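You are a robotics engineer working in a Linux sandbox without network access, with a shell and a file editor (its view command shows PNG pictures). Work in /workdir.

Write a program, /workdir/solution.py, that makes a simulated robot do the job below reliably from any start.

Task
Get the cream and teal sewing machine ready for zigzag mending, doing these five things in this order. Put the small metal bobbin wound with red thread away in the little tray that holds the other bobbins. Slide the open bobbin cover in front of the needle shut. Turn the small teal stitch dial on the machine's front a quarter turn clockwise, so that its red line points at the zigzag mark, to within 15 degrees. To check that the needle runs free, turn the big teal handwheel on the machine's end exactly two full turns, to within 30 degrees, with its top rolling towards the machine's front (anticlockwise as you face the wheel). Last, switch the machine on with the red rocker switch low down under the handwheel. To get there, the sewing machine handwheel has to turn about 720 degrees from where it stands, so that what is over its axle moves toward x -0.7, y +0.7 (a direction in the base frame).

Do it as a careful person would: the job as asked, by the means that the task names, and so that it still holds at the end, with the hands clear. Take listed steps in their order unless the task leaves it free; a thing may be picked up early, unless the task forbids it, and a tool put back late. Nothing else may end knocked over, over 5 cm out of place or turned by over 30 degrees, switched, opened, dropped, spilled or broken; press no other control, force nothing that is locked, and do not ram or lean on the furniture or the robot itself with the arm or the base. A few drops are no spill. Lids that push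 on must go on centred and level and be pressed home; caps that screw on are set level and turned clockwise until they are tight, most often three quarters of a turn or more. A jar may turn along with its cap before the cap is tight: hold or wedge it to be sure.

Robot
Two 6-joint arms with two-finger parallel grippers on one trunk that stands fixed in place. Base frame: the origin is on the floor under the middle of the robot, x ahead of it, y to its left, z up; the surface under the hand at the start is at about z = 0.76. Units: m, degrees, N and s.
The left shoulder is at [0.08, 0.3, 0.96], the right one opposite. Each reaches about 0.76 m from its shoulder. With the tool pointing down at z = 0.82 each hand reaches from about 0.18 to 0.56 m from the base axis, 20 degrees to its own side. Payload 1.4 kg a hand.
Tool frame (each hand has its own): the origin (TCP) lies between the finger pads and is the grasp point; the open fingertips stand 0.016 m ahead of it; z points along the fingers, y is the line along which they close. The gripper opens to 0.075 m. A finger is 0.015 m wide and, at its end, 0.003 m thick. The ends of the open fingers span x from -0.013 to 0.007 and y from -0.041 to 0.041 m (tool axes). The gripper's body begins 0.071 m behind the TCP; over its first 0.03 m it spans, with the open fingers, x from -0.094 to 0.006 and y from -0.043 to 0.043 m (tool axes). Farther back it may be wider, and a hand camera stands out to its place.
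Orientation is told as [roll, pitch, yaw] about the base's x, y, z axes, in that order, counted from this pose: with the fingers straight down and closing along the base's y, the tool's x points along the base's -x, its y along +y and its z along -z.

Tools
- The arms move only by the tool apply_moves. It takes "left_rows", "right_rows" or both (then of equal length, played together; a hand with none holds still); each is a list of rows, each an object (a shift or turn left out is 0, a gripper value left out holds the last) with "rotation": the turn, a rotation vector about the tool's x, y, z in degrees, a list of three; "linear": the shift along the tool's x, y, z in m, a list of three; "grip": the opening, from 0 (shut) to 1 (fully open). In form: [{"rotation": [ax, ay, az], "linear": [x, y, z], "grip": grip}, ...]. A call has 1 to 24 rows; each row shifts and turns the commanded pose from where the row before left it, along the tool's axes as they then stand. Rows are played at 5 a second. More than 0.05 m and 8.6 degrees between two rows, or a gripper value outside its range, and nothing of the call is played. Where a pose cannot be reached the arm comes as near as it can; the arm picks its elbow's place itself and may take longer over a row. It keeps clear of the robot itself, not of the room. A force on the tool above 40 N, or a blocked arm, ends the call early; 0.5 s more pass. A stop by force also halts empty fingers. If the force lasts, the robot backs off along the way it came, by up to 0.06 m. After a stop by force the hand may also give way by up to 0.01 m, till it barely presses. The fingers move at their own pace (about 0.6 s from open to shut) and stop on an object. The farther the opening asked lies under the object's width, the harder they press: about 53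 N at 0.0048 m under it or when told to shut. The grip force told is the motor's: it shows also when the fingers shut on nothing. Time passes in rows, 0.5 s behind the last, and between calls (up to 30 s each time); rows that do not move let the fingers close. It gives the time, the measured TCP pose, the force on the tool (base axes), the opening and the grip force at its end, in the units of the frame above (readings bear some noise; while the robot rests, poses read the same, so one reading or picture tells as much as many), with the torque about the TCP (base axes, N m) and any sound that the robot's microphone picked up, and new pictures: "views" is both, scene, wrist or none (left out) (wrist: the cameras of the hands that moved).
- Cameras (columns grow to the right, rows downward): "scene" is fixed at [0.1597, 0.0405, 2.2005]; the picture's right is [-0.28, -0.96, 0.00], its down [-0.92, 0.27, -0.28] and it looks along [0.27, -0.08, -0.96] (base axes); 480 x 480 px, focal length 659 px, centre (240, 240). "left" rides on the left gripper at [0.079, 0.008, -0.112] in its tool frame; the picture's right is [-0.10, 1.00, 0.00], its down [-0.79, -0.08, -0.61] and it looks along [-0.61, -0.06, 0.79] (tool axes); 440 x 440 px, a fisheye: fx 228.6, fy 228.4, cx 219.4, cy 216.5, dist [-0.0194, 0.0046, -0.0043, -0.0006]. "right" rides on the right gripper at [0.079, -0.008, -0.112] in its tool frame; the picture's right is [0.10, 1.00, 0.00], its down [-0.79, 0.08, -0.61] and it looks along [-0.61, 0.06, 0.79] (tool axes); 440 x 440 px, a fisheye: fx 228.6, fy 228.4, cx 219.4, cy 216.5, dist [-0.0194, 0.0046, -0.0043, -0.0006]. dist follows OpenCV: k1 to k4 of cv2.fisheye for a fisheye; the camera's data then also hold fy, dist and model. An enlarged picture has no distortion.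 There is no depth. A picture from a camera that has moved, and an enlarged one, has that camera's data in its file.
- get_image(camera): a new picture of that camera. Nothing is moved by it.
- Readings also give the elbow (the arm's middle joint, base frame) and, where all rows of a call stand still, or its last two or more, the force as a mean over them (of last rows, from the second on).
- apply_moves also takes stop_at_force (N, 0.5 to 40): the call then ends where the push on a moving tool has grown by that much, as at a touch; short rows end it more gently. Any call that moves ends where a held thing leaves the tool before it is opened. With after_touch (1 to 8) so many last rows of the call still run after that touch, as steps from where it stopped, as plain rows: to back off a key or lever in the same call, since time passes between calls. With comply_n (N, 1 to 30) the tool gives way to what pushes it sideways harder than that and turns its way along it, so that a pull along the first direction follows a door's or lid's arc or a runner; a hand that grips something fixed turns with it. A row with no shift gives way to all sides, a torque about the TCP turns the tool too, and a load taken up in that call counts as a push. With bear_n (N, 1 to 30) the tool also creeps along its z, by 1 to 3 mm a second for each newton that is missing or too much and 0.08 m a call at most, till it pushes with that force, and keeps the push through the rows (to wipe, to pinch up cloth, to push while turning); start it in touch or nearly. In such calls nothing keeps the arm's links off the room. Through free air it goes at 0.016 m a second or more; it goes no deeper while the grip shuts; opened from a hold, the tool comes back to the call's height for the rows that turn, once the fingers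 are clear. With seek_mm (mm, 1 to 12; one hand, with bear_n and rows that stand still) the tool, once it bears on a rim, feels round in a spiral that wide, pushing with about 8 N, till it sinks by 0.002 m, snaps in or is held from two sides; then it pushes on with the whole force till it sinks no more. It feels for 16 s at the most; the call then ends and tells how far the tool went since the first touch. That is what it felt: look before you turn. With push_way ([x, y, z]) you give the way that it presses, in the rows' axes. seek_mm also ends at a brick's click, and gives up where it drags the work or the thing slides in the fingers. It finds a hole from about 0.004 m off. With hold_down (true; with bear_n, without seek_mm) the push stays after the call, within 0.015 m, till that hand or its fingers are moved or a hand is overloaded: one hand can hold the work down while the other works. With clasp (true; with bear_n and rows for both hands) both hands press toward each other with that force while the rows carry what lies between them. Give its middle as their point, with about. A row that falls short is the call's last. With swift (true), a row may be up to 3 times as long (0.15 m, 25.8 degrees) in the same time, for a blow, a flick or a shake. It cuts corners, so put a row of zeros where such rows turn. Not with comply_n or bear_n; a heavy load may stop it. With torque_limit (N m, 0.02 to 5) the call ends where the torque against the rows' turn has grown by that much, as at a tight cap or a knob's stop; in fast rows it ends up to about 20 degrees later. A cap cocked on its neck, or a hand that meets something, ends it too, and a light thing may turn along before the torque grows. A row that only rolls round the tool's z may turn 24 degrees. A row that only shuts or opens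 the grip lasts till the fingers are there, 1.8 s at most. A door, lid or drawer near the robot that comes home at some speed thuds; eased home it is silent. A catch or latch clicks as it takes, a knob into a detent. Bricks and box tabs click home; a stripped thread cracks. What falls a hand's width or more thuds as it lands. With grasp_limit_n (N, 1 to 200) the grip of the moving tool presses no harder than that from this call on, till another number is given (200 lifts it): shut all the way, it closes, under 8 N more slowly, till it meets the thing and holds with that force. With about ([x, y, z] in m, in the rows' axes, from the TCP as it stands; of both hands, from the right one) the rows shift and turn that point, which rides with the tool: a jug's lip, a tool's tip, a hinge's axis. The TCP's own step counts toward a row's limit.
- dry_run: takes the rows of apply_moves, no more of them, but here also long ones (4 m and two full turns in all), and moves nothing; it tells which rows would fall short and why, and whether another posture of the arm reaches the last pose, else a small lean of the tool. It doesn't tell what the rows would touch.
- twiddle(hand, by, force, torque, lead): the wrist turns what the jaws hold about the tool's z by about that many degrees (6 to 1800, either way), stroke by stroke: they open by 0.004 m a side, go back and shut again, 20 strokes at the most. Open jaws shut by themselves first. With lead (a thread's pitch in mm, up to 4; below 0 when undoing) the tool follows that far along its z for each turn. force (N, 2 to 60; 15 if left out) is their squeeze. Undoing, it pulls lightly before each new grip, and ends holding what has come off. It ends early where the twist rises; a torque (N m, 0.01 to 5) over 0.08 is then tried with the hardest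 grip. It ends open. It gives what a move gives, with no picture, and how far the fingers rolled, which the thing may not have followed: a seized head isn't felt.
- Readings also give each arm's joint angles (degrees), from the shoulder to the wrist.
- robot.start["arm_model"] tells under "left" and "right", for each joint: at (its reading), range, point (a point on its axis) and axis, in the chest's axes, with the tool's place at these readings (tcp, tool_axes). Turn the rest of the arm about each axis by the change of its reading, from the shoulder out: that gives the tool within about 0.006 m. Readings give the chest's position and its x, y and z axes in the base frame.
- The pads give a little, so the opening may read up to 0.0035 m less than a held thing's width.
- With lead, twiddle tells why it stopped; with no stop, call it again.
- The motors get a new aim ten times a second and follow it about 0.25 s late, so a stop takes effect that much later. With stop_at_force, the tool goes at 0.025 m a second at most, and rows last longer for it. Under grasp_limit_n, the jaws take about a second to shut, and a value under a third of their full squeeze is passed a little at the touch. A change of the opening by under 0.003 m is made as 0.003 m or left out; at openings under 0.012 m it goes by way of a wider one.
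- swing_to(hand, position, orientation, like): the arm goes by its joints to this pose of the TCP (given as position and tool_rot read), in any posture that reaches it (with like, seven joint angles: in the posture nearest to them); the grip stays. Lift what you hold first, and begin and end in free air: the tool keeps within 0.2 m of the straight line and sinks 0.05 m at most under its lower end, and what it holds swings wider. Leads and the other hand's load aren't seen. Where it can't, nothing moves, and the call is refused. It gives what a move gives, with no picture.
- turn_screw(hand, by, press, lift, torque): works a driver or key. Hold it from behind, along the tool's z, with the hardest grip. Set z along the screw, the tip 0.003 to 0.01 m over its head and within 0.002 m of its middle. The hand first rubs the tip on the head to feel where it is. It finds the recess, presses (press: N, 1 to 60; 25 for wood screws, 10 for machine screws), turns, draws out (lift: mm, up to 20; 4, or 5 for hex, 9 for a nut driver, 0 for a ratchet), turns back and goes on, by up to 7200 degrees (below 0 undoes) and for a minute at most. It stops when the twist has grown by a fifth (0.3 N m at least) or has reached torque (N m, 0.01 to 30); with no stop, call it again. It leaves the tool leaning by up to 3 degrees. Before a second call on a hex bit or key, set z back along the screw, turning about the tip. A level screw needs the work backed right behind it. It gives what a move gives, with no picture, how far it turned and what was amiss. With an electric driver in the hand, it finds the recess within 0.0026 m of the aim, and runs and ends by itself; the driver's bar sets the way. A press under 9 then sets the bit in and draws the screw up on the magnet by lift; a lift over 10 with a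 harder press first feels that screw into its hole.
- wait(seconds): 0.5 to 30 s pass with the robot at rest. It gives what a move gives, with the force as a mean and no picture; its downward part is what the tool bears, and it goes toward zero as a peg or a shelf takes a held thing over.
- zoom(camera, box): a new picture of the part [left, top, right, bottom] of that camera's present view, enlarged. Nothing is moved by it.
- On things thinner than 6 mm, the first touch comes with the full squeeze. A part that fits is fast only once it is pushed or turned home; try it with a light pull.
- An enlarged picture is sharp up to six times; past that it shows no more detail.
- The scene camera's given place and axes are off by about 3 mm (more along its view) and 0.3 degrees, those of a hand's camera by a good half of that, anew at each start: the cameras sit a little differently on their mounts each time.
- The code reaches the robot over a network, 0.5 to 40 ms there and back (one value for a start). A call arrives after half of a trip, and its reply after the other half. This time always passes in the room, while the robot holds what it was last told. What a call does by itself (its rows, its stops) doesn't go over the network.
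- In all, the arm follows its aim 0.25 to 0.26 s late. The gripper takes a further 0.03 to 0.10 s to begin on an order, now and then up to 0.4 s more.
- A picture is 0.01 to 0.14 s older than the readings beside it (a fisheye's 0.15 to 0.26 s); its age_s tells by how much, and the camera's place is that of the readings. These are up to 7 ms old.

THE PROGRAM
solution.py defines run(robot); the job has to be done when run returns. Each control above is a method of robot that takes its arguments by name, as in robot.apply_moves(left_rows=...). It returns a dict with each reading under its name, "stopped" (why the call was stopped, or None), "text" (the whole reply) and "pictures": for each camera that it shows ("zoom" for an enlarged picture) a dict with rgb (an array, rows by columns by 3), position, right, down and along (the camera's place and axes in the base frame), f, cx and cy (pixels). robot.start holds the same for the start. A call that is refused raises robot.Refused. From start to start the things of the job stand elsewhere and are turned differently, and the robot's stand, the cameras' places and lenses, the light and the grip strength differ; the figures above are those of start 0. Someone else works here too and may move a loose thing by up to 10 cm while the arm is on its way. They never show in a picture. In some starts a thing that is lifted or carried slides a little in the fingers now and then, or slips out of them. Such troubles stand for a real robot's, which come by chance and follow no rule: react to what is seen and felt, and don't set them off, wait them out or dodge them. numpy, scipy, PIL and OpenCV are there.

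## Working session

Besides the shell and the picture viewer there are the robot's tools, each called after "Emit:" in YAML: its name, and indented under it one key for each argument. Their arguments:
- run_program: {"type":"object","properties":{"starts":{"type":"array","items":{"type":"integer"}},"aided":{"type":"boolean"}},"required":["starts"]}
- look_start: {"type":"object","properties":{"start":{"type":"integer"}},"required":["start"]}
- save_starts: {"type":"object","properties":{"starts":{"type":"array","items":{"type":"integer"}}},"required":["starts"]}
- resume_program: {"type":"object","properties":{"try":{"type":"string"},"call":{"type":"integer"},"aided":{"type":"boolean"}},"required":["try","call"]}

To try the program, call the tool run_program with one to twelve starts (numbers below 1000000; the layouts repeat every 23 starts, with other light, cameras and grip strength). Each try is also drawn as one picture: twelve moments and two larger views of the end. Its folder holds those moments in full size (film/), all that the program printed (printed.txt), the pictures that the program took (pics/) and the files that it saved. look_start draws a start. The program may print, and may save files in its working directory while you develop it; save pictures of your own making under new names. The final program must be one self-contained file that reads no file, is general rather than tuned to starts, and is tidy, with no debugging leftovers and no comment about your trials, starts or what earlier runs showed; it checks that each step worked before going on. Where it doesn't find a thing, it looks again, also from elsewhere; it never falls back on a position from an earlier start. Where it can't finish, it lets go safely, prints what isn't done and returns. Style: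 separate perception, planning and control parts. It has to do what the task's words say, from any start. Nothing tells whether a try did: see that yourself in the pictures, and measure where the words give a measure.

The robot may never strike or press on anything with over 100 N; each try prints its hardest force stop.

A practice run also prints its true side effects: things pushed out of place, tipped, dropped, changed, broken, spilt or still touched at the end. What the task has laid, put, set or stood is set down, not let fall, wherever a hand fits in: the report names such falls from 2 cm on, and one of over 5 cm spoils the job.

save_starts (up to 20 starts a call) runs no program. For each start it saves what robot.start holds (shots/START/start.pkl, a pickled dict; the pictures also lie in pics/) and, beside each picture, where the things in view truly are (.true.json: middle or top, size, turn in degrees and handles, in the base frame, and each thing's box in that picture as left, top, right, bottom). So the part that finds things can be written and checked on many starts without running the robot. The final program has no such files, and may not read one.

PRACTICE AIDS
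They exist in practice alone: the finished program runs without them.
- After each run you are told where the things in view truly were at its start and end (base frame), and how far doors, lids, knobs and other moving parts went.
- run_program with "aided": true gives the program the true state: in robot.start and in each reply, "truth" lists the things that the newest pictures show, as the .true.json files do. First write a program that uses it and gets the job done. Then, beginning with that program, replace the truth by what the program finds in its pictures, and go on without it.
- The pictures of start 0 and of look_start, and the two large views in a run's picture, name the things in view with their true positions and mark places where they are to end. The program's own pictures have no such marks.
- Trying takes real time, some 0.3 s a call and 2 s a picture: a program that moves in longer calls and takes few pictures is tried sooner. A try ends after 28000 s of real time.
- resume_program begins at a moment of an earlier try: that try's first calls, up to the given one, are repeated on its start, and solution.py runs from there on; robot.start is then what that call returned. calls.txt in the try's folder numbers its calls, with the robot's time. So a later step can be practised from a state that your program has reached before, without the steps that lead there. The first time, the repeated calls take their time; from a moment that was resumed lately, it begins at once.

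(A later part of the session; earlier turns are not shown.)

Emit:
run_program:
  starts: [870,2322,685,31]
  aided: true

```text
start 870: the program ran to its end; ended at 396 s after 241 calls; force stops 0; side effects: none; picture: runs/029_start870/film.png
truly, at the start (base frame, m): bobbin middle [0.699, 0.214, 0.766], turned -37.0 degrees; bobbin tray top [0.735, 0.283, 0.763], turned 135.0 degrees; sewing machine bobbin cover middle [0.801, 0.175, 0.837], slid to 0.042 (shut 0.0, open 0.042); sewing machine stitch dial middle [0.634, -0.059, 0.96], turned to 0.0 degrees (shut 0.0, open 180.0); sewing machine handwheel middle [0.642, -0.164, 1.0], turned to -0.0 degrees (shut 0.0, open 360.0); sewing machine power switch middle [0.633, -0.145, 0.805], turned to -7.0 degrees (shut -7.0, open 7.0); pin cushion middle [0.42, -0.219, 0.78]; folded top middle [0.578, -0.34, 0.836], turned -129.0 degrees; folded shirt middle [0.573, -0.343, 0.813], turned -128.0 degrees; folded jeans middle [0.573, -0.338, 0.78], turned -130.0 degrees; thread spool middle [0.348, -0.093, 0.786], turned 135.0 degrees; thread spool middle [0.397, -0.072, 0.786], turned 135.0 degrees; thread spool middle [0.419, -0.023, 0.786], turned 135.0 degrees; bobbin middle [0.685, 0.305, 0.77], turned 45.0 degrees; sewing desk right top drawer middle [0.484, -0.102, 0.623], slid to 0.0 (shut 0.0, open 0.343); bobbin middle [0.713, 0.333, 0.77], turned 45.0 degrees
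truly, at the end (base frame, m): bobbin middle [0.699, 0.214, 0.766], turned -37.0 degrees; bobbin tray top [0.735, 0.283, 0.763], turned 135.0 degrees; sewing machine bobbin cover middle [0.83, 0.145, 0.837], slid to 0.0005 (shut 0.0, open 0.042); sewing machine stitch dial middle [0.634, -0.059, 0.96], turned to 0.0 degrees (shut 0.0, open 180.0); sewing machine handwheel middle [0.642, -0.164, 1.0], turned to -0.0 degrees (shut 0.0, open 360.0); sewing machine power switch middle [0.633, -0.145, 0.805], turned to 7.0 degrees (shut -7.0, open 7.0); pin cushion middle [0.42, -0.219, 0.78]; folded top middle [0.578, -0.34, 0.836], turned -129.0 degrees; folded shirt middle [0.573, -0.343, 0.813], turned -128.0 degrees; folded jeans middle [0.573, -0.338, 0.78], turned -130.0 degrees; thread spool middle [0.348, -0.093, 0.786], turned 135.0 degrees; thread spool middle [0.397, -0.072, 0.786], turned 135.0 degrees
truly, parts that move: sewing machine bobbin cover slides from 0 (shut) to 42 (open) mm: 42 at the start, 0.5 to 42 on the way, 0.5 at the end; sewing machine stitch dial turns from 0 (shut) to 180 (open) degrees: 0 at the start, 0 to 0 on the way, 0 at the end; sewing machine handwheel turns from 0 (shut) to 360 (open) degrees: -0 at the start, -0 to -0 on the way, -0 at the end; sewing machine power switch turns from -7 (shut) to 7 (open) degrees: -7 at the start, -7 to 7 on the way, 7 at the end; sewing desk right top drawer slides from 0 (shut) to 343 (open) mm: 0 at the start, 0 to 0 on the way, 0 at the end; sewing machine speed slider slides from 0 (shut) to 50 (open) mm: 0 at the start, 0 to 0 on the way, 0 at the end; sewing machine start button slides from 0 (shut) to 2 (open) mm: -0 at the start, -0 to -0 on the way, -0 at the end; sewing machine presser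 foot slides from 0 (shut) to 12 (open) mm: 12 at the start, 11.9 to 12 on the way, 11.9 at the end
Trying to slide the bobbin cover shut: the cover isn't quite shut.
Trying to slide the bobbin cover shut: the cover isn't quite shut.
Trying to slide the bobbin cover shut: the left arm doesn't reach that far.
Trying to slide the bobbin cover shut: the cover isn't quite shut.

start 2322: the program ran to its end; ended at 165 s after 101 calls; force stops 0; side effects: none; picture: runs/029_start2322/film.png
truly, at the start (base frame, m): bobbin middle [0.494, 0.183, 0.766], turned 67.0 degrees; bobbin tray top [0.47, 0.27, 0.763], turned 180.0 degrees; sewing machine bobbin cover middle [0.593, 0.24, 0.837], slid to 0.042 (shut 0.0, open 0.042); sewing machine stitch dial middle [0.64, -0.043, 0.96], turned to 0.0 degrees (shut 0.0, open 180.0); sewing machine handwheel middle [0.72, -0.112, 1.0], turned to -0.0 degrees (shut 0.0, open 360.0); sewing machine power switch middle [0.7, -0.104, 0.805], turned to -7.0 degrees (shut -7.0, open 7.0); thread spool middle [0.462, -0.27, 0.786], turned -180.0 degrees; bobbin middle [0.419, 0.29, 0.77], turned 90.0 degrees; bobbin middle [0.419, 0.25, 0.77], turned 90.0 degrees; bobbin middle [0.453, 0.29, 0.77], turned 90.0 degrees; bobbin tray middle [0.47, 0.27, 0.766], turned 180.0 degrees; bobbin middle [0.487, 0.29, 0.77], turned 90.0 degrees; thread spool middle [0.482, -0.22, 0.786], turned -180.0 degrees; bobbin middle [0.487, 0.25, 0.77], turned 90.0 degrees; bobbin middle [0.521, 0.29, 0.77], turned 90.0 degrees; thread spool middle [0.462, -0.17, 0.786], turned -180.0 degrees
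truly, at the end (base frame, m): bobbin middle [0.494, 0.183, 0.766], turned 67.0 degrees; bobbin tray top [0.47, 0.27, 0.763], turned 180.0 degrees; sewing machine bobbin cover middle [0.635, 0.24, 0.837], slid to 0.0 (shut 0.0, open 0.042); sewing machine stitch dial middle [0.64, -0.043, 0.96], turned to 0.0 degrees (shut 0.0, open 180.0); sewing machine handwheel middle [0.72, -0.112, 1.0], turned to 0.0 degrees (shut 0.0, open 360.0); sewing machine power switch middle [0.7, -0.104, 0.805], turned to 7.0 degrees (shut -7.0, open 7.0); thread spool middle [0.462, -0.27, 0.786], turned -180.0 degrees; bobbin middle [0.419, 0.29, 0.77], turned 90.0 degrees; bobbin middle [0.419, 0.25, 0.77], turned 90.0 degrees; bobbin middle [0.453, 0.29, 0.77], turned 90.0 degrees; thread spool middle [0.482, -0.22, 0.786], turned -180.0 degrees; bobbin middle [0.487, 0.29, 0.77], turned 90.0 degrees; bobbin tray middle [0.47, 0.27, 0.766], turned 180.0 degrees; thread spool middle [0.462, -0.17, 0.786], turned -180.0 degrees; bobbin middle [0.487, 0.25, 0.77], turned 90.0 degrees; bobbin middle [0.521, 0.29, 0.77], turned 90.0 degrees
truly, parts that move: sewing machine bobbin cover slides from 0 (shut) to 42 (open) mm: 42 at the start, -0 to 42 on the way, 0 at the end; sewing machine stitch dial turns from 0 (shut) to 180 (open) degrees: 0 at the start, 0 to 0 on the way, 0 at the end; sewing machine handwheel turns from 0 (shut) to 360 (open) degrees: -0 at the start, -0 to -0 on the way, 0 at the end; sewing machine power switch turns from -7 (shut) to 7 (open) degrees: -7 at the start, -7 to 7 on the way, 7 at the end; sewing machine start button slides from 0 (shut) to 2 (open) mm: -0 at the start, -0 to -0 on the way, -0 at the end; sewing machine speed slider slides from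 0 (shut) to 50 (open) mm: 0 at the start, 0 to 0 on the way, 0 at the end; sewing machine needle bar slides from 0 (shut) to 11 (open) mm: 0 at the start, 0 to 0 on the way, 0 at the end; sewing machine presser foot slides from 0 (shut) to 12 (open) mm: 12 at the start, 11.9 to 12 on the way, 11.9 at the end

start 685: the program ran to its end; ended at 161 s after 101 calls; force stops 0; side effects: none; picture: runs/029_start685/film.png
truly, at the start (base frame, m): bobbin middle [0.524, 0.19, 0.766], turned 132.0 degrees; bobbin tray top [0.52, 0.32, 0.763], turned 180.0 degrees; sewing machine bobbin cover middle [0.643, 0.29, 0.837], slid to 0.042 (shut 0.0, open 0.042); sewing machine stitch dial middle [0.69, 0.007, 0.96], turned to 0.0 degrees (shut 0.0, open 180.0); sewing machine handwheel middle [0.77, -0.062, 1.0], turned to -0.0 degrees (shut 0.0, open 360.0); sewing machine power switch middle [0.75, -0.054, 0.805], turned to -7.0 degrees (shut -7.0, open 7.0); bobbin middle [0.469, 0.3, 0.77], turned 90.0 degrees; bobbin middle [0.469, 0.34, 0.77], turned 90.0 degrees; bobbin middle [0.503, 0.34, 0.77], turned 90.0 degrees; thread spool middle [0.512, -0.22, 0.786], turned -180.0 degrees; bobbin tray middle [0.52, 0.32, 0.766], turned 180.0 degrees; bobbin middle [0.537, 0.3, 0.77], turned 90.0 degrees; bobbin middle [0.537, 0.34, 0.77], turned 90.0 degrees; bobbin middle [0.571, 0.3, 0.77], turned 90.0 degrees; thread spool middle [0.532, -0.17, 0.786], turned -180.0 degrees; bobbin middle [0.571, 0.34, 0.77], turned 90.0 degrees
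truly, at the end (base frame, m): bobbin middle [0.524, 0.19, 0.766], turned 132.0 degrees; bobbin tray top [0.52, 0.32, 0.763], turned 180.0 degrees; sewing machine bobbin cover middle [0.685, 0.29, 0.837], slid to 0.0 (shut 0.0, open 0.042); sewing machine stitch dial middle [0.69, 0.007, 0.96], turned to 0.0 degrees (shut 0.0, open 180.0); sewing machine handwheel middle [0.77, -0.062, 1.0], turned to 0.0 degrees (shut 0.0, open 360.0); sewing machine power switch middle [0.75, -0.054, 0.805], turned to 7.0 degrees (shut -7.0, open 7.0); bobbin middle [0.469, 0.34, 0.77], turned 90.0 degrees; bobbin middle [0.469, 0.3, 0.77], turned 90.0 degrees; bobbin middle [0.503, 0.34, 0.77], turned 90.0 degrees; bobbin tray middle [0.52, 0.32, 0.766], turned 180.0 degrees; bobbin middle [0.537, 0.34, 0.77], turned 90.0 degrees; thread spool middle [0.512, -0.22, 0.786], turned -180.0 degrees; bobbin middle [0.537, 0.3, 0.77], turned 90.0 degrees; bobbin middle [0.571, 0.34, 0.77], turned 90.0 degrees; bobbin middle [0.571, 0.3, 0.77], turned 90.0 degrees; thread spool middle [0.532, -0.17, 0.786], turned -180.0 degrees
truly, parts that move: sewing machine bobbin cover slides from 0 (shut) to 42 (open) mm: 42 at the start, -0 to 42 on the way, 0 at the end; sewing machine stitch dial turns from 0 (shut) to 180 (open) degrees: 0 at the start, 0 to 0 on the way, 0 at the end; sewing machine handwheel turns from 0 (shut) to 360 (open) degrees: -0 at the start, -0 to -0 on the way, 0 at the end; sewing machine power switch turns from -7 (shut) to 7 (open) degrees: -7 at the start, -7 to 7 on the way, 7 at the end; sewing machine start button slides from 0 (shut) to 2 (open) mm: -0 at the start, -0 to -0 on the way, -0 at the end; sewing machine speed slider slides from 0 (shut) to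 50 (open) mm: 0 at the start, 0 to 0 on the way, 0 at the end; sewing machine needle bar slides from 0 (shut) to 11 (open) mm: 0 at the start, 0 to 0 on the way, 0 at the end; sewing machine presser foot slides from 0 (shut) to 12 (open) mm: 12 at the start, 11.9 to 12 on the way, 11.9 at the end

start 31: the program ran to its end; ended at 164 s after 101 calls; force stops 0; side effects: none; picture: runs/029_start31/film.png
truly, at the start (base frame, m): bobbin middle [0.426, 0.121, 0.766], turned -13.0 degrees; bobbin tray top [0.42, 0.22, 0.763], turned 180.0 degrees; sewing machine bobbin cover middle [0.543, 0.19, 0.837], slid to 0.042 (shut 0.0, open 0.042); sewing machine stitch dial middle [0.59, -0.093, 0.96], turned to 0.0 degrees (shut 0.0, open 180.0); sewing machine handwheel middle [0.67, -0.162, 1.0], turned to -0.0 degrees (shut 0.0, open 360.0); sewing machine power switch middle [0.65, -0.154, 0.805], turned to -7.0 degrees (shut -7.0, open 7.0); thread spool middle [0.412, -0.32, 0.786], turned -180.0 degrees; thread spool middle [0.432, -0.27, 0.786], turned -180.0 degrees; thread spool middle [0.412, -0.22, 0.786], turned -180.0 degrees; bobbin middle [0.403, 0.24, 0.77], turned 90.0 degrees; bobbin middle [0.369, 0.24, 0.77], turned 90.0 degrees; bobbin middle [0.437, 0.24, 0.77], turned 90.0 degrees; bobbin tray middle [0.42, 0.22, 0.766], turned 180.0 degrees; bobbin middle [0.471, 0.24, 0.77], turned 90.0 degrees; bobbin middle [0.369, 0.2, 0.77], turned 90.0 degrees; bobbin middle [0.437, 0.2, 0.77], turned 90.0 degrees
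truly, at the end (base frame, m): bobbin middle [0.426, 0.121, 0.766], turned -13.0 degrees; bobbin tray top [0.42, 0.22, 0.763], turned 180.0 degrees; sewing machine bobbin cover middle [0.585, 0.19, 0.837], slid to 0.0 (shut 0.0, open 0.042); sewing machine stitch dial middle [0.59, -0.093, 0.96], turned to 0.0 degrees (shut 0.0, open 180.0); sewing machine handwheel middle [0.67, -0.162, 1.0], turned to -0.0 degrees (shut 0.0, open 360.0); sewing machine power switch middle [0.65, -0.154, 0.805], turned to 7.0 degrees (shut -7.0, open 7.0); thread spool middle [0.412, -0.32, 0.786], turned -180.0 degrees; thread spool middle [0.432, -0.27, 0.786], turned -180.0 degrees; bobbin middle [0.369, 0.24, 0.77], turned 90.0 degrees; thread spool middle [0.412, -0.22, 0.786], turned -180.0 degrees; bobbin middle [0.403, 0.24, 0.77], turned 90.0 degrees; bobbin middle [0.369, 0.2, 0.77], turned 90.0 degrees; bobbin middle [0.437, 0.24, 0.77], turned 90.0 degrees; bobbin tray middle [0.42, 0.22, 0.766], turned 180.0 degrees; bobbin middle [0.471, 0.24, 0.77], turned 90.0 degrees; bobbin middle [0.437, 0.2, 0.77], turned 90.0 degrees
truly, parts that move: sewing machine bobbin cover slides from 0 (shut) to 42 (open) mm: 42 at the start, -0 to 42 on the way, 0 at the end; sewing machine stitch dial turns from 0 (shut) to 180 (open) degrees: 0 at the start, 0 to 0 on the way, 0 at the end; sewing machine handwheel turns from 0 (shut) to 360 (open) degrees: -0 at the start, -0 to -0 on the way, -0 at the end; sewing machine power switch turns from -7 (shut) to 7 (open) degrees: -7 at the start, -7 to 7 on the way, 7 at the end; sewing machine start button slides from 0 (shut) to 2 (open) mm: -0 at the start, -0 to -0 on the way, -0 at the end; sewing machine speed slider slides from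 0 (shut) to 50 (open) mm: 0 at the start, 0 to 0 on the way, 0 at the end; sewing machine needle bar slides from 0 (shut) to 11 (open) mm: 0 at the start, 0 to 0 on the way, 0 at the end; sewing machine presser foot slides from 0 (shut) to 12 (open) mm: 12 at the start, 11.9 to 12 on the way, 11.9 at the end
```

```bash
cd /workdir; ls; ls runs | tail -20; wc -l src/*.py; cat runs/029_start870/log.txt | head -200
```

```text
dev
pics
runs
shots
solution.py
src
start0
view
023_start171
023_start220
023_start313
023_start685
024_start171
024_start220
024_start685
025_start1171
025_start2322
025_start407
025_start546
025_start870
026_start2322
026_start870
027_start870
028_start2322
029_start2322
029_start31
029_start685
029_start870
  112 src/a_geometry.py
  155 src/b_models.py
  454 src/c_perception.py
  311 src/d_planning.py
  290 src/e_control.py
  396 src/f_job.py
 1718 total
   8   V ['head', 'dial'] True (162, np.float64(0.8804347826086957)) 1.0 [-0.5 -1.2  1.3  0.7 -0.9  0.1]
  13   V ['tab'] True (255, np.float64(0.8854166666666666)) 1.0 [ 0.3  0.2  0.  -0.1  0.1 -0.1 -1. ]
  13  cover 41.3 (90, np.float64(0.9375))
  17   V ['tab'] True (242, np.float64(0.8491228070175438)) 0.87 [-0.2 -0.5  0.5  0.2  0.2 -0.1  1.6]
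  23   V ['tab'] True (172, np.float64(0.6394052044609665)) 0.34 [-1.1  0.9 -0.  -0.1 -0.  -0.2  0. ]
  26   R [-16.   -0.2   0.2] [ 0.3  0.9 -0.4  0.3  0.5  0.2]
  27   R [-13.7   0.6   0.4] [ 0.3  1.  -0.5  0.3  0.4  0.4]
  28   R [-9.3 -0.3 -0.7] [ 0.2  1.  -0.4  0.1  0.3  0.2]
  29   R [-6.8  1.3  0. ] [ 0.4  0.9 -0.3  0.   0.4  0.2]
  30   R [-3.  -0.7  0.4] [ 0.4  0.9 -0.6  0.2  0.6  0.1]
  31   N 0.0 [-0.1  0.2  1.1] -0.1 60.4
  32   N 0.0 [ 1.9 -0.4  0. ] 1.9 59.5
  33   N 0.0 [ 4.8 -0.2  0.2] 4.8 58.1
  34   N 0.3 [ 8.2 -0.2  0.3] 8.1 56.6
  35   N 0.6 [11.6 -0.4  0.3] 11.4 55.1
  36   N 0.8 [15.5 -0.4  0.4] 15.3 53.1
  37   N 0.8 [19.3 -0.3  0.4] 19.0 51.1
  38   N 0.9 [23.  -0.2  0.1] 22.7 49.0
  39   N 1.0 [26.  -0.   0.2] 25.7 47.2
  40   N 1.3 [29.5 -0.1  0.3] 29.0 45.0
  41   N 1.5 [33.   0.   0.3] 32.5 42.6
  42   N 1.7 [33.6 -0.   0.2] 33.1 42.2
  43   N 2.6 [35.7 -0.4  0.6] 34.8 41.0
  44   N 2.7 [37.9 -0.   0.4] 37.0 39.2
  45   N 2.6 [40.1  0.   0.5] 39.2 37.1
  46   N 2.5 [41.8  0.6 -0.1] 41.0 34.9
  47   N 2.6 [42.4  0.9 -0.2] 41.5 34.1
  48   N 3.6 [43.5  1.  -0. ] 42.3 33.1
  49   N 3.6 [43.6  1.  -0. ] 42.4 33.0
  56   V ['tab'] True (266, np.float64(0.8837209302325582)) 1.0 [ 0.6  0.2 -0.4 -0.2 -0.2  0.1  0.8]
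  56  cover 4.6 (90, np.float64(0.9375))
  56 RAISED the cover isn't quite shut _run_module_as_main>_run_code><module>>run>run>carry_out>do
  56 Trying to slide the bobbin cover shut: the cover isn't quite shut.
  60   V ['tab'] True (254, np.float64(0.8758620689655172)) 1.0 [ 0.4 -0.1 -0.2 -0.1  0.1 -0.   0.8]
  60  cover 4.8 (92, np.float64(0.9583333333333334))
  64   V ['tab'] True (232, np.float64(0.8226950354609929)) 0.76 [-0.4 -0.6  0.5  0.2  0.1 -0.   0.1]
  70   V ['tab'] True (197, np.float64(0.7378277153558053)) 0.37 [-0.8  0.7 -0.  -0.  -0.  -0.1 -1.6]
  74   R [-14.8  -0.2   4.9] [ 0.3  1.1 -0.1 -0.4  0.6  0.4]
  75   R [-13.    0.7  -0.8] [ 0.4  0.7  0.3 -0.1  0.7  0.5]
  76   R [-10.4   0.1  -2.1] [ 0.4  0.8 -0.  -0.1  0.7  0.2]
  77   R [-6.2  0.7  0.2] [ 0.5  0.9  0.1 -0.7  0.7  0.1]
  78   R [-2.2 -0.8  1.1] [ 0.3  1.1  0.1 -0.9  0.7 -0. ]
  79   N 0.0 [0.6 0.4 0.2] 0.6 38.4
  80   N 0.0 [ 2.1  0.2 -0.6] 2.1 37.0
  81   N 0.3 [ 4.7  0.  -0.2] 4.6 35.0
  82   N 0.0 [ 6.2  0.5 -0.4] 6.2 32.8
  83   N 0.3 [ 7.3  1.  -0.7] 7.2 31.1
  84   N 0.9 [ 8.7  0.8 -0.9] 8.4 29.8
  85   N 1.3 [10.3  1.2 -1.2] 9.9 27.5
  86   N 1.7 [ 14.6  -6.5 -11.1] 14.0 24.8
  93   V ['tab'] True (258, np.float64(0.8686868686868687)) 1.0 [ 0.7  0.3 -0.4 -0.2 -0.1  0.1  0.8]
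  93  cover 3.5 (93, np.float64(0.96875))
  93 RAISED the cover isn't quite shut _run_module_as_main>_run_code><module>>run>run>carry_out>do
  93 Trying to slide the bobbin cover shut: the cover isn't quite shut.
  97   V ['tab'] True (256, np.float64(0.8707482993197279)) 1.0 [ 0.4  0.1 -0.3 -0.1  0.  -0.   0.8]
  97  cover 3.9 (92, np.float64(0.9583333333333334))
 101   V ['tab'] True (235, np.float64(0.7993197278911565)) 0.71 [-0.4 -0.7  0.5  0.3  0.2  0.   0.3]
 107   V ['tab'] True (129, np.float64(0.4849624060150376)) 0.38 [-0.9  1.1  0.  -0.1 -0.1 -0.6  0.9]
 110   R [-16.5  -0.4  -1. ] [ 0.4  0.9 -0.3 -0.3  0.7  0.4]
 111   R [-13.5  -0.3   1.7] [ 0.4  1.1 -1.   0.5  0.7  0.5]
 112   R [-8.3  0.5  1.1] [ 0.3  0.9 -0.  -0.4  0.3  0.5]
 113   R [-6.6 -0.  -0.1] [ 0.3  1.1 -0.4 -0.3  0.2  0.3]
 114   R [-4.1 -0.  -0.8] [ 0.4  1.4 -0.9 -0.1  0.5  0.2]
 115   N 0.0 [-0.4 -0.6 -0.4] -0.4 36.5
 116   N 0.0 [ 2.7 -1.8 -1. ] 2.7 34.1
 117   N 0.0 [ 6.  -1.9 -1.5] 6.0 30.7
 118   N 0.0 [  6.9  -3.3 -10.9] 6.9 27.5
 119   N 0.7 [ 10.1  -6.3 -10. ] 9.9 25.9
 121   N 0.0 [ 10.6  -5.8 -17.4] 10.6 21.5
 121 RAISED the left arm doesn't reach tha run>carry_out>do>poke>push>press>posture
 121 Trying to slide the bobbin cover shut: the left arm doesn't reach that far.
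 126   V ['tab'] True (260, np.float64(0.8637873754152824)) 1.0 [ 0.8  0.1 -0.4 -0.2 -0.1  0.4  0.9]
 126  cover 3.1 (88, np.float64(0.9166666666666666))
 130   V ['tab'] True (241, np.float64(0.8169491525423729)) 0.73 [-0.3 -0.6  0.4  0.2  0.2 -0.  -0.3]
 135   V ['tab'] True (138, np.float64(0.5168539325842697)) 0.38 [-0.6  1.  -0.1 -0.  -0.3 -0.5  1.2]
 139   R [-17.4   0.8   1.5] [ 0.3  1.6 -1.7  0.7  0.6  0.4]
 140   R [-12.6  -1.5  -0.9] [ 0.2  1.6 -2.   1.1  0.5  0.6]
 141   R [-9.7  0.1 -1.4] [ 0.3  1.4 -1.7  1.   0.6  0.4]
 142   R [-5.4 -0.6  0.5] [ 0.2  1.4 -1.6  0.8  0.3  0.3]
 143   R [-3.2  0.   0.8] [ 0.1  1.6 -2.   0.8  0.2  0.3]
 144   N 0.0 [-0.9 -0.3  0.3] -0.9 37.1
 145   N 0.0 [ 1.2 -0.1  0.9] 1.2 35.0
 146   N 0.0 [ 3.4 -0.6 -0.1] 3.4 33.0
 147   N 0.0 [ 5.3 -0.8 -0.5] 5.3 30.9
 148   N 0.0 [ 6.5 -1.8 -3.4] 6.5 29.3
 149   N 0.5 [ 9.1 -3.2 -4.3] 9.0 27.0
 150   N 0.2 [  7.1  -4.6 -24.3] 7.0 23.1
 151   N 1.4 [ 10.3  -8.2 -13. ] 9.8 27.0
 152   N 0.9 [ 11.9  -7.5 -16.3] 11.6 20.6
 159   V ['tab'] True (253, np.float64(0.8461538461538461)) 1.0 [ 0.7  0.2 -0.4 -0.2 -0.   0.3  0.9]
 159  cover 3.1 (89, np.float64(0.9270833333333334))
 159 RAISED the cover isn't quite shut _run_module_as_main>_run_code><module>>run>run>carry_out>do
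 159 Trying to slide the bobbin cover shut: the cover isn't quite shut.
 163   V ['tab'] True (253, np.float64(0.8605442176870748)) 1.0 [ 0.7 -0.9 -0.4  0.   0.1 -0.2  0.8]
 163  cover 3.4 (93, np.float64(0.96875))
 167   V ['tab'] True (215, np.float64(0.776173285198556)) 0.75 [-0.5 -0.4  0.5  0.2  0.1  0.  -1.7]
 174   V ['tab'] True (122, np.float64(0.5596330275229358)) 0.38 [-0.7  0.6  0.   0.1 -0.2  0.2  1.3]
 177   R [-13.7  -0.7  -1.3] [ 0.1  1.  -0.6  1.2  0.3  0.5]
 178   R [-10.8  -0.2  -0. ] [ 0.1  1.2 -0.7  1.   0.3  0.6]
 179   R [-8.5 -0.1 -0.1] [ 0.2  1.4 -1.1  0.9  0.5  0.7]
 180   R [-5.3 -0.3 -0.4] [ 0.3  1.5 -1.1  0.6  0.8  0.7]
 181   R [-2.8 -0.2 -1.4] [ 0.1  1.3 -0.8  0.5  0.4  0.6]
 182   N 0.0 [-0.9 -0.2 -0.2] -0.9 41.4
 183   N 0.0 [ 1.2 -0.1  1.1] 1.2 39.8
 184   N 0.0 [2.1 0.4 1.3] 2.1 38.8
 185   N 0.6 [ 6.3 -2.4  1.9] 6.0 37.0
 186   N 0.0 [ 7.9 -0.7  1. ] 7.9 34.0
 187   N 0.1 [ 9.9 -0.5  0.7] 9.8 31.6
 188 HEARD 188 thud
 188   N 0.1 [12.8 -0.1  1. ] 12.7 27.9
 195   V ['tab'] True (263, np.float64(0.8766666666666667)) 1.0 [ 0.5  0.3 -0.4 -0.2  0.  -0.   1. ]
 195  cover 0.4 (90, np.float64(0.9375))
 195 done slide the bobbin cover shut 318.1
 201   V ['head', 'dial'] True (265, np.float64(0.7794117647058824)) 1.0 [-0.2 -0.7  0.6  0.5 -0.5 -0.2]
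 205   V ['switch'] True (197, np.float64(0.7462121212121212)) 0.87 [ 0.6  0.2  0.2 -0.2  0.1 -0.1]
 211   V ['switch'] True (173, np.float64(0.667953667953668)) 0.28 [ 0.7 -0.5 -0.1  0.1  0.  -0.1]
 214   R [ -0.8 -17.   -2.3] [ 0.1  0.6 -0.7  0.3  0.3 -0.1]
 215   R [  1.3 -10.3   3.4] [ 0.1  0.6 -0.6  0.8  0.4  0. ]
 216   R [ 1.  -9.9  0.7] [ 0.3  0.8 -0.6  0.5  0.3  0.2]
 217   R [ 0.  -5.9 -1.1] [ 0.2  0.6 -0.5  0.3  0.2  0.3]
 218   R [ 0.4 -3.6  0.4] [ 0.3  0.7 -0.6  0.2  0.4  0.5]
 219   N 0.0 [ 0.  -1.1  1.8] -1.1 105.8
 220   N 0.0 [ 0.5 -0.4 -1.3] -0.4 105.1
 221   N 0.8 [-0.5 -0.1 -3.2] -0.4 105.0
 222   N 2.0 [-1.3  0.6 -3.4] -0.3 104.8
 223   N 3.2 [-1.8  1.  -3.3] -0.4 104.7
 224   N 4.7 [-2.1  1.4 -3.1] -0.6 104.7
 225   N 6.5 [-2.3  1.7 -2.9] -1.1 104.6
 226   N 8.7 [-2.6  2.5 -2.4] -1.3 104.5
 227   N 11.8 [-3.2  3.3 -2. ] -1.7 104.4
 228 HEARD 228 click
 228   N 16.4 [-4.9  6.   0.8] -1.0 104.4
 235   V ['dial'] False (223, np.float64(0.7824561403508772)) 0.85 [-0.4 -0.2 -0.2  0.2 -0.1  0.1]
 239   V ['dial'] True (175, np.float64(0.7231404958677686)) 0.84 [-0.6 -0.1 -0.   0.1 -0.1  0.2]
 239 display [0.3741 0.4657 0.5134] 1.0
 239 done switch the machine on 388.0
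```

```bash
cd /workdir; cat src/f_job.py
```

```text
# --------------------------------------------------------------------------------------
# The job
# --------------------------------------------------------------------------------------

class Step:
    """A part of the job. `do` may be called again after trouble, and ends with its own check."""
    title = ""

    def __init__(self, rig):
        self.rig, self.arm = rig, None

    def use(self, arm):
        self.rig.make_way_for(arm)
        self.arm = arm

    def choose(self, point, plan, attempt):
        """One of the options that `plan` gives the nearest arm that has any, by turns."""
        for arm in self.rig.arms_by(point):
            options = plan(arm.model)
            if options:
                self.use(arm)
                return options[attempt % len(options)]
        raise Trouble("it is out of reach")


class PushStep(Step):
    """A step that pushes a part of the machine with the shut fingertips."""

    def __init__(self, rig):
        super().__init__(rig)
        self.way_out = None

    def poke(self, pose, way, travel, surplus, name, things=()):
        arm, point = self.arm, pose(TIP)
        stand_off, start = push_approach(pose, way)
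        arm.travel(stand_off, 0)
        self.way_out = stand_off
        arm.line_up(stand_off, point, [name], things)
        arm.glide(start, tolerance=0.006)
        arm.line_up(start, point, [name], things)
        arm.push(pose, way, travel, surplus)
        arm.trace(line(arm.pose, start))
        self.let_go()

    def let_go(self):
        if self.way_out:
            self.arm.trace(line(self.arm.pose, self.way_out))
            self.way_out = None


class StowBobbin(Step):
    """Finds the bobbin and a free place in the tray, and carries it there low over the desk."""
    title = "put the red bobbin in the tray"
    SEARCH = [(-0.22, 0.28), (-0.2, 0.12), (-0.22, 0.45), (-0.34, 0.28), (-0.34, 0.1), (-0.2, 0.0)]
    GAP, HOVER, CARRY = 0.035, 0.05, DESK + 0.037

    def __init__(self, rig):
        super().__init__(rig)
        self.tray = self.foot = self.taken_at = None
        self.disturbed = False

    def find_bobbin(self, near, within):
        """The bobbin's foot in the arm's latest view, or None."""
        foot = locate_bobbin(self.arm.view, self.arm.pose, near, within, self.disturbed)  # DEBUG
        debug(' bobbin', foot if foot is None else (foot * 1e3).round(1), (self.arm.model.error[:3] * 1e3).round(1), self.arm.model.error[3:].round(1))
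        return foot  # DEBUG
        return locate_bobbin(self.arm.view, self.arm.pose, near, within, self.disturbed)

    def search(self):
        """Looks over the desk, from place to place, until it has seen the tray and the bobbin."""
        tray = foot = None
        places = [vec(x, y, DESK) for x, y in self.SEARCH]
        for focus in places if self.foot is None else [self.foot] + places:
            self.use(self.rig.arms_by(focus)[0])
            arm = self.arm
            arm.find_bearings()
            for _ in itertools.islice(arm.tour(focus, unit((-0.5, 0, 1)), 0.22, FULL_GAP), 2):
                arm.sight(focus, half=100)
                tray = tray or locate_tray(arm.view, arm.pose)
                foot = self.find_bobbin(focus, 0.3) if foot is None else foot
                if tray and foot is not None:
                    self.tray, self.foot = tray, foot
                    return
        raise Trouble("can't find the bobbin" if tray else "can't find the tray")

    def stowed(self):
        return np.all(np.abs(self.tray.inverse(self.foot)[:2]) < TRAY_INNER_HALF - 0.004)

    def sight_tray(self, focus, slack, half=75):
        tray = make_tray(self.tray, slack)
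        fit = self.arm.sight(focus, ["tray"], [tray], half)
        if fit:
            self.tray = fit.pose(tray)
        return fit

    def measure_spot(self):
        if not self.sight_tray(self.tray(Z * TRAY_FLOOR), 0.004, 100):
            return None
        spot, room = free_spot(self.arm.view[-1], self.arm.pose, self.tray)
        debug(' spot', (spot * 1e3).round(1), round(room * 1e3, 1), (self.tray.p * 1e3).round(1))
        return spot if room > BOBBIN_RADIUS + 0.003 else None

    def close_in(self, R, offset, tolerance):
        """Brings the fingers by sight to some offset from the bobbin."""
        arm = self.arm
        arm.glide(pinch_at(self.foot + offset, R))
        for _ in range(4):
            arm.sight(self.foot, things=[make_tray(self.tray, 0.0015)], half=60)
            foot = self.find_bobbin(self.foot, 0.035)
            if foot is None:
                raise Trouble("the bobbin is no longer where it was")
            self.foot, pose = foot, pinch_at(foot + offset, R)
            miss = norm(arm.tip - pose(TIP))
            arm.glide(pose)
            if miss < tolerance:
                return
        raise Trouble("can't line up with the bobbin")

    def pick(self, R):
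        """Comes down by sight, the last bit along the fingers so as not to land on the rim."""
        arm = self.arm
        arm.travel(pinch_at(self.foot + Z * self.HOVER, R), self.GAP)
        self.close_in(R, Z * self.HOVER, 0.015)
        self.close_in(R, R @ Z / R[2, 2] * 0.012, 0.005)
        self.disturbed = True
        arm.glide(pinch_at(self.foot, R), 0.005)
        arm.grip(0, grasp_limit_n=25)
        debug(' gap', arm.gap, ((arm.tip - pinch_at(self.foot, R)(TIP)) * 1e3).round(1))
        self.check_hold()
        self.taken_at = arm.pose

    def holds(self):
        return 0.007 < self.arm.gap < 2 * BOBBIN_RADIUS + 0.004

    def check_hold(self):
        if not self.holds():
            raise Trouble("the bobbin isn't between the fingers")

    def holding_at(self, foot):
        return self.taken_at.shifted(foot - self.foot)

    def carry_over(self, place):
        """Lifts the bobbin just clear of the tray and what is in it, and takes it over a place."""
        arm, above = self.arm, self.holding_at(vec(*place[:2], self.CARRY))
        lack = above.p[2] - arm.pose.p[2]
        if lack > 0.006:
            arm.glide(arm.pose.shifted(Z * lack), 0.005, 0.003)
        arm.creep(above)
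        self.check_hold()

    def place(self, spot):
        arm = self.arm
        for _ in range(3):
            self.carry_over(self.tray(spot))
            if not any(self.sight_tray(self.tray(spot), slack) for slack in (0.0015, 0.008)):
                raise Trouble("the tray is no longer where it was")
            down = self.holding_at(self.tray(spot))
            debug(' over', ((arm.tip - down(TIP)) * 1e3).round(1), arm.gap)
            if norm((arm.tip - down(TIP))[:2]) < 0.004:
                break
        arm.glide(down.shifted(Z * 0.012), 0.005)
        arm.glide(down.shifted(Z * 0.002), 0.003)
        arm.trace(line(arm.pose, down.shifted(Z * -0.001), 0.002))
        debug(' down', ((arm.tip - down(TIP)) * 1e3).round(1), arm.gap)
        if arm.pose.p[2] > down.p[2] + 0.007:
            raise Trouble("the bobbin doesn't get down to the tray's floor")
        self.foot = self.tray(spot)
        self.release()

    def release(self):
        arm, self.taken_at = self.arm, None
        arm.grip(max(arm.gap + 0.007, 2 * BOBBIN_RADIUS + 0.005), rest=3)
        arm.trace(line(arm.pose, arm.pose.shifted(Z * self.HOVER), 0.006))

    def do(self, attempt):
        if self.taken_at:
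            self.let_go()
        self.search()
        if self.stowed():
            return
        spot = self.arm.inspect(self.tray(Z * TRAY_FLOOR), Z, self.measure_spot,
                                "a free place in the tray")
        R = self.choose(self.foot, lambda model: pinching_axes(
            model, self.foot, self.tray(spot), self.tray, self.GAP), attempt // 2)
        self.arm.find_bearings()
        self.pick(R)
        self.place(spot)
        self.search()
        if not self.stowed():
            raise Trouble("the bobbin isn't in the tray")

    def let_go(self):
        """Sets the bobbin back where it was taken from, if it is still held, and opens."""
        arm = self.arm
        if self.taken_at:
            arm.grip(0, rest=5)
        if self.taken_at and self.holds():
            self.carry_over(self.foot)
            arm.glide(self.taken_at, 0.004, 0.002)
        if arm:
            self.release()


class ShutCover(PushStep):
    """Pushes the cover home by its tab, and measures by sight how far it is still open."""
    title = "slide the bobbin cover shut"
    SHUT = 0.002

    def measure(self):
        cover = make_cover(COVER_TRAVEL / 2, COVER_TRAVEL / 2)
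        fit = self.arm.sight(TAB_SHUT - X * COVER_TRAVEL / 3, ["tab"], [cover], 85)
        debug(' cover', fit and round(-fit.pose(cover).p[0] * 1e3, 1), fit and fit.support("plate"))
        return -fit.pose(cover).p[0] if fit and fit.sees("plate") else None

    def opening(self):
        return self.arm.inspect(TAB_SHUT, unit((-1, 0, 1.2)), self.measure, "the cover")

    def do(self, attempt):
        self.use(self.rig.arms_by(TAB_SHUT)[0])
        opening = self.opening()
        if opening < self.SHUT:
            return
        point = TAB_SHUT - X * opening
        pose = self.choose(point, lambda model: pushing_poses(
            model, point, X, opening, "cover", leeway=0.011), attempt // 2)
        self.poke(pose, X, opening, 2 + 6 * attempt, "tab", [make_cover(opening, 0.001)])
        if self.opening() > self.SHUT:
            raise Trouble("the cover isn't quite shut")


class TurnKnob(Step):
    """Turns a knob in strokes, and keeps count of its angle by the mark on its face."""
    BATCH = 240.0

    def __init__(self, rig, title, knob, goal, tolerance, from_top):
        super().__init__(rig)
        self.title, self.knob, self.goal, self.tolerance = title, knob, goal, tolerance
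        self.grip, self.mark = None, 0.0 if from_top else None
        self.turned = self.uncounted = 0.0

    def read_mark(self):
        fit = self.arm.sight(self.knob.face, [self.knob.name])
        return fit and mark_angle(fit.pictures[-1], self.arm.pose, self.knob)

    def count(self):
        mark = self.arm.inspect(self.knob.face, -self.knob.inward, self.read_mark,
                                f"the mark on the {self.knob.name}")
        if self.mark is not None:
            self.turned += self.uncounted / 2 + wrap(mark - self.mark - self.uncounted / 2)
        debug('count', round(self.turned, 1), round(self.uncounted, 1), self.rig.reading['clock'])
        self.mark, self.uncounted = mark, 0.0

    def take_hold(self, angle):
        """Slides the open fingers over the knob, anew if one catches on its edge, and shuts."""
        arm, knob = self.arm, self.knob
        hold, stand_off = self.grip.pose(angle), self.grip.pose(angle, STAND_OFF)
        arm.travel(stand_off, FULL_GAP)
        for _ in range(4):
            arm.line_up(stand_off, knob.face, [knob.name])
            if arm.slide_in(hold, knob.inward, knob.height - 0.005):
                break
            arm.trace(line(arm.pose, stand_off))
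        else:
            raise Trouble(f"the fingers catch on the {knob.name}")
        arm.settle(hold, 0.002)
        before = arm.tip  # DEBUG
        arm.grip(0, grasp_limit_n=25)
        debug(' hold', arm.gap, ((before - hold(TIP)) * 1e3).round(1), ((arm.tip - before) * 1e3).round(1))
        if abs(arm.gap - knob.width) > 0.005:
            raise Trouble(f"the fingers missed the {knob.name}")

    def stroke(self, size):
        """Turns in short steps, each from where the knob holds the hand."""
        arm, first, steps = self.arm, self.arm.pose, math.ceil(abs(size) / 16)
        self.uncounted += size
        for k in range(1, steps + 1):
            step = size * k / steps - first.twist_to(arm.pose)[3:] @ self.knob.axis
            arm.trace([self.grip.turned(arm.pose, step * share) for share in (1 / 3, 2 / 3, 1)])

    def turn(self, lack):
        """Turns by what is lacking if one stroke does that, or else by a countable part of it."""
        grip, span = self.grip, self.grip.last - self.grip.first
        by = lack if abs(lack) <= span else min(0.85 * lack, self.BATCH)
        strokes = math.ceil(abs(by) / span)
        size = by / strokes
        for _ in range(strokes):
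            self.take_hold((grip.first + grip.last - size) / 2)
            self.stroke(size)
            self.let_go()

    def choose_grip(self, attempt):
        options = [(cost, arm, grip) for arm in self.rig.arms
                   for cost, grip in knob_grips(arm.model, self.knob)]
        if not options:
            raise Trouble(f"the {self.knob.name} is out of reach")
        options.sort(key=lambda option: option[0])
        _, arm, self.grip = options[attempt // 2 % len(options)]
        debug(arm.name, self.grip.bite, self.grip.tilt, self.grip.first, self.grip.last)
        self.use(arm)

    def do(self, attempt):
        self.choose_grip(attempt)
        self.count()
        for _ in range(8):
            lack = self.goal - self.turned
            if abs(lack) < self.tolerance:
                return
            self.choose_grip(attempt)
            self.arm.find_bearings()
            self.turn(lack)
            self.count()
        raise Trouble(f"the {self.knob.name} doesn't follow the hand")

    def let_go(self):
        """Opens, and leaves the knob along its axis so as not to drag it round."""
        arm = self.arm
        if arm:
            arm.grip(FULL_GAP)
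            if norm(arm.tip - self.knob.face) < STAND_OFF:
                arm.trace(line(arm.pose, arm.pose.shifted(-self.knob.inward * STAND_OFF)))


class SwitchOn(PushStep):
    """Presses the top of the rocker, and checks that the display lights up."""
    title = "switch the machine on"

    def measure(self):
        arm = self.arm
        fit = arm.sight(np.mean(DISPLAY, axis=0), ["dial"], half=50)
        return fit and display_lit(fit.pictures[-1], arm.pose)

    def is_on(self):
        return self.arm.inspect(np.mean(DISPLAY, axis=0), -X, self.measure, "the display")

    def do(self, attempt):
        pose = self.choose(SWITCH_TOP, lambda model: pushing_poses(
            model, SWITCH_TOP, Y, 0), attempt // 2)
        if attempt and self.is_on():
            return
        self.poke(pose, Y, 0.002, MOST_PUSH, "switch")
        if not self.is_on():
            raise Trouble("the display stays dark")


def find_machine(rig):
    """The machine's pose, from the first view that shows it well enough."""
    def views():
        yield Picture(rig.robot.start["pictures"]["scene"], rig.gains["scene"])
        for arm in rig.arms:
            lookout = Pose(arm.chain.root + (0.2, -0.08 * arm.chain.sign, 0.35), aimed(0, 65))
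            arm.follow(joint_line(arm.joints, arm.chain.joints(lookout)))
        for camera in ("scene", "left", "right"):
            yield rig.picture(camera)

    for arm in rig.arms:
        arm.trace(line(arm.pose, arm.pose.shifted(0.08 * Z), 0.025))
    for picture in views():
        station = locate_machine([picture], guess_machine(picture))
        if station:
            return station
    raise Trouble("can't find the sewing machine")


def carry_out(step, attempts=8):
    """Tries a step until its check passes; gives the last trouble if it never does."""
    for attempt in range(attempts):
        try:
            step.do(attempt)
            debug('done', step.title, step.rig.reading['clock'])
            return None
        except Trouble as trouble:
            print(f"Trying to {step.title}: {trouble}.")
            last = trouble
        with contextlib.suppress(Trouble):
            step.let_go()
    return last


def run(robot):
    rig = Rig(robot)
    steps = [StowBobbin(rig), ShutCover(rig),
             TurnKnob(rig, "set the dial to zigzag", DIAL, 90, 7, from_top=True),
             TurnKnob(rig, "turn the handwheel twice round", WHEEL, 720, 12, from_top=False),
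             SwitchOn(rig)]
    try:
        station = find_machine(rig)
        for arm in rig.arms:
            arm.model.station = station
        while steps and not carry_out(steps[0]):
            steps.pop(0)
        for arm in rig.arms:
            arm.park()
    except Trouble as trouble:
        print(f"Stopped: {trouble}.")
    print("Not done: " + "; ".join(step.title for step in steps) + "." if steps else "All done.")
```

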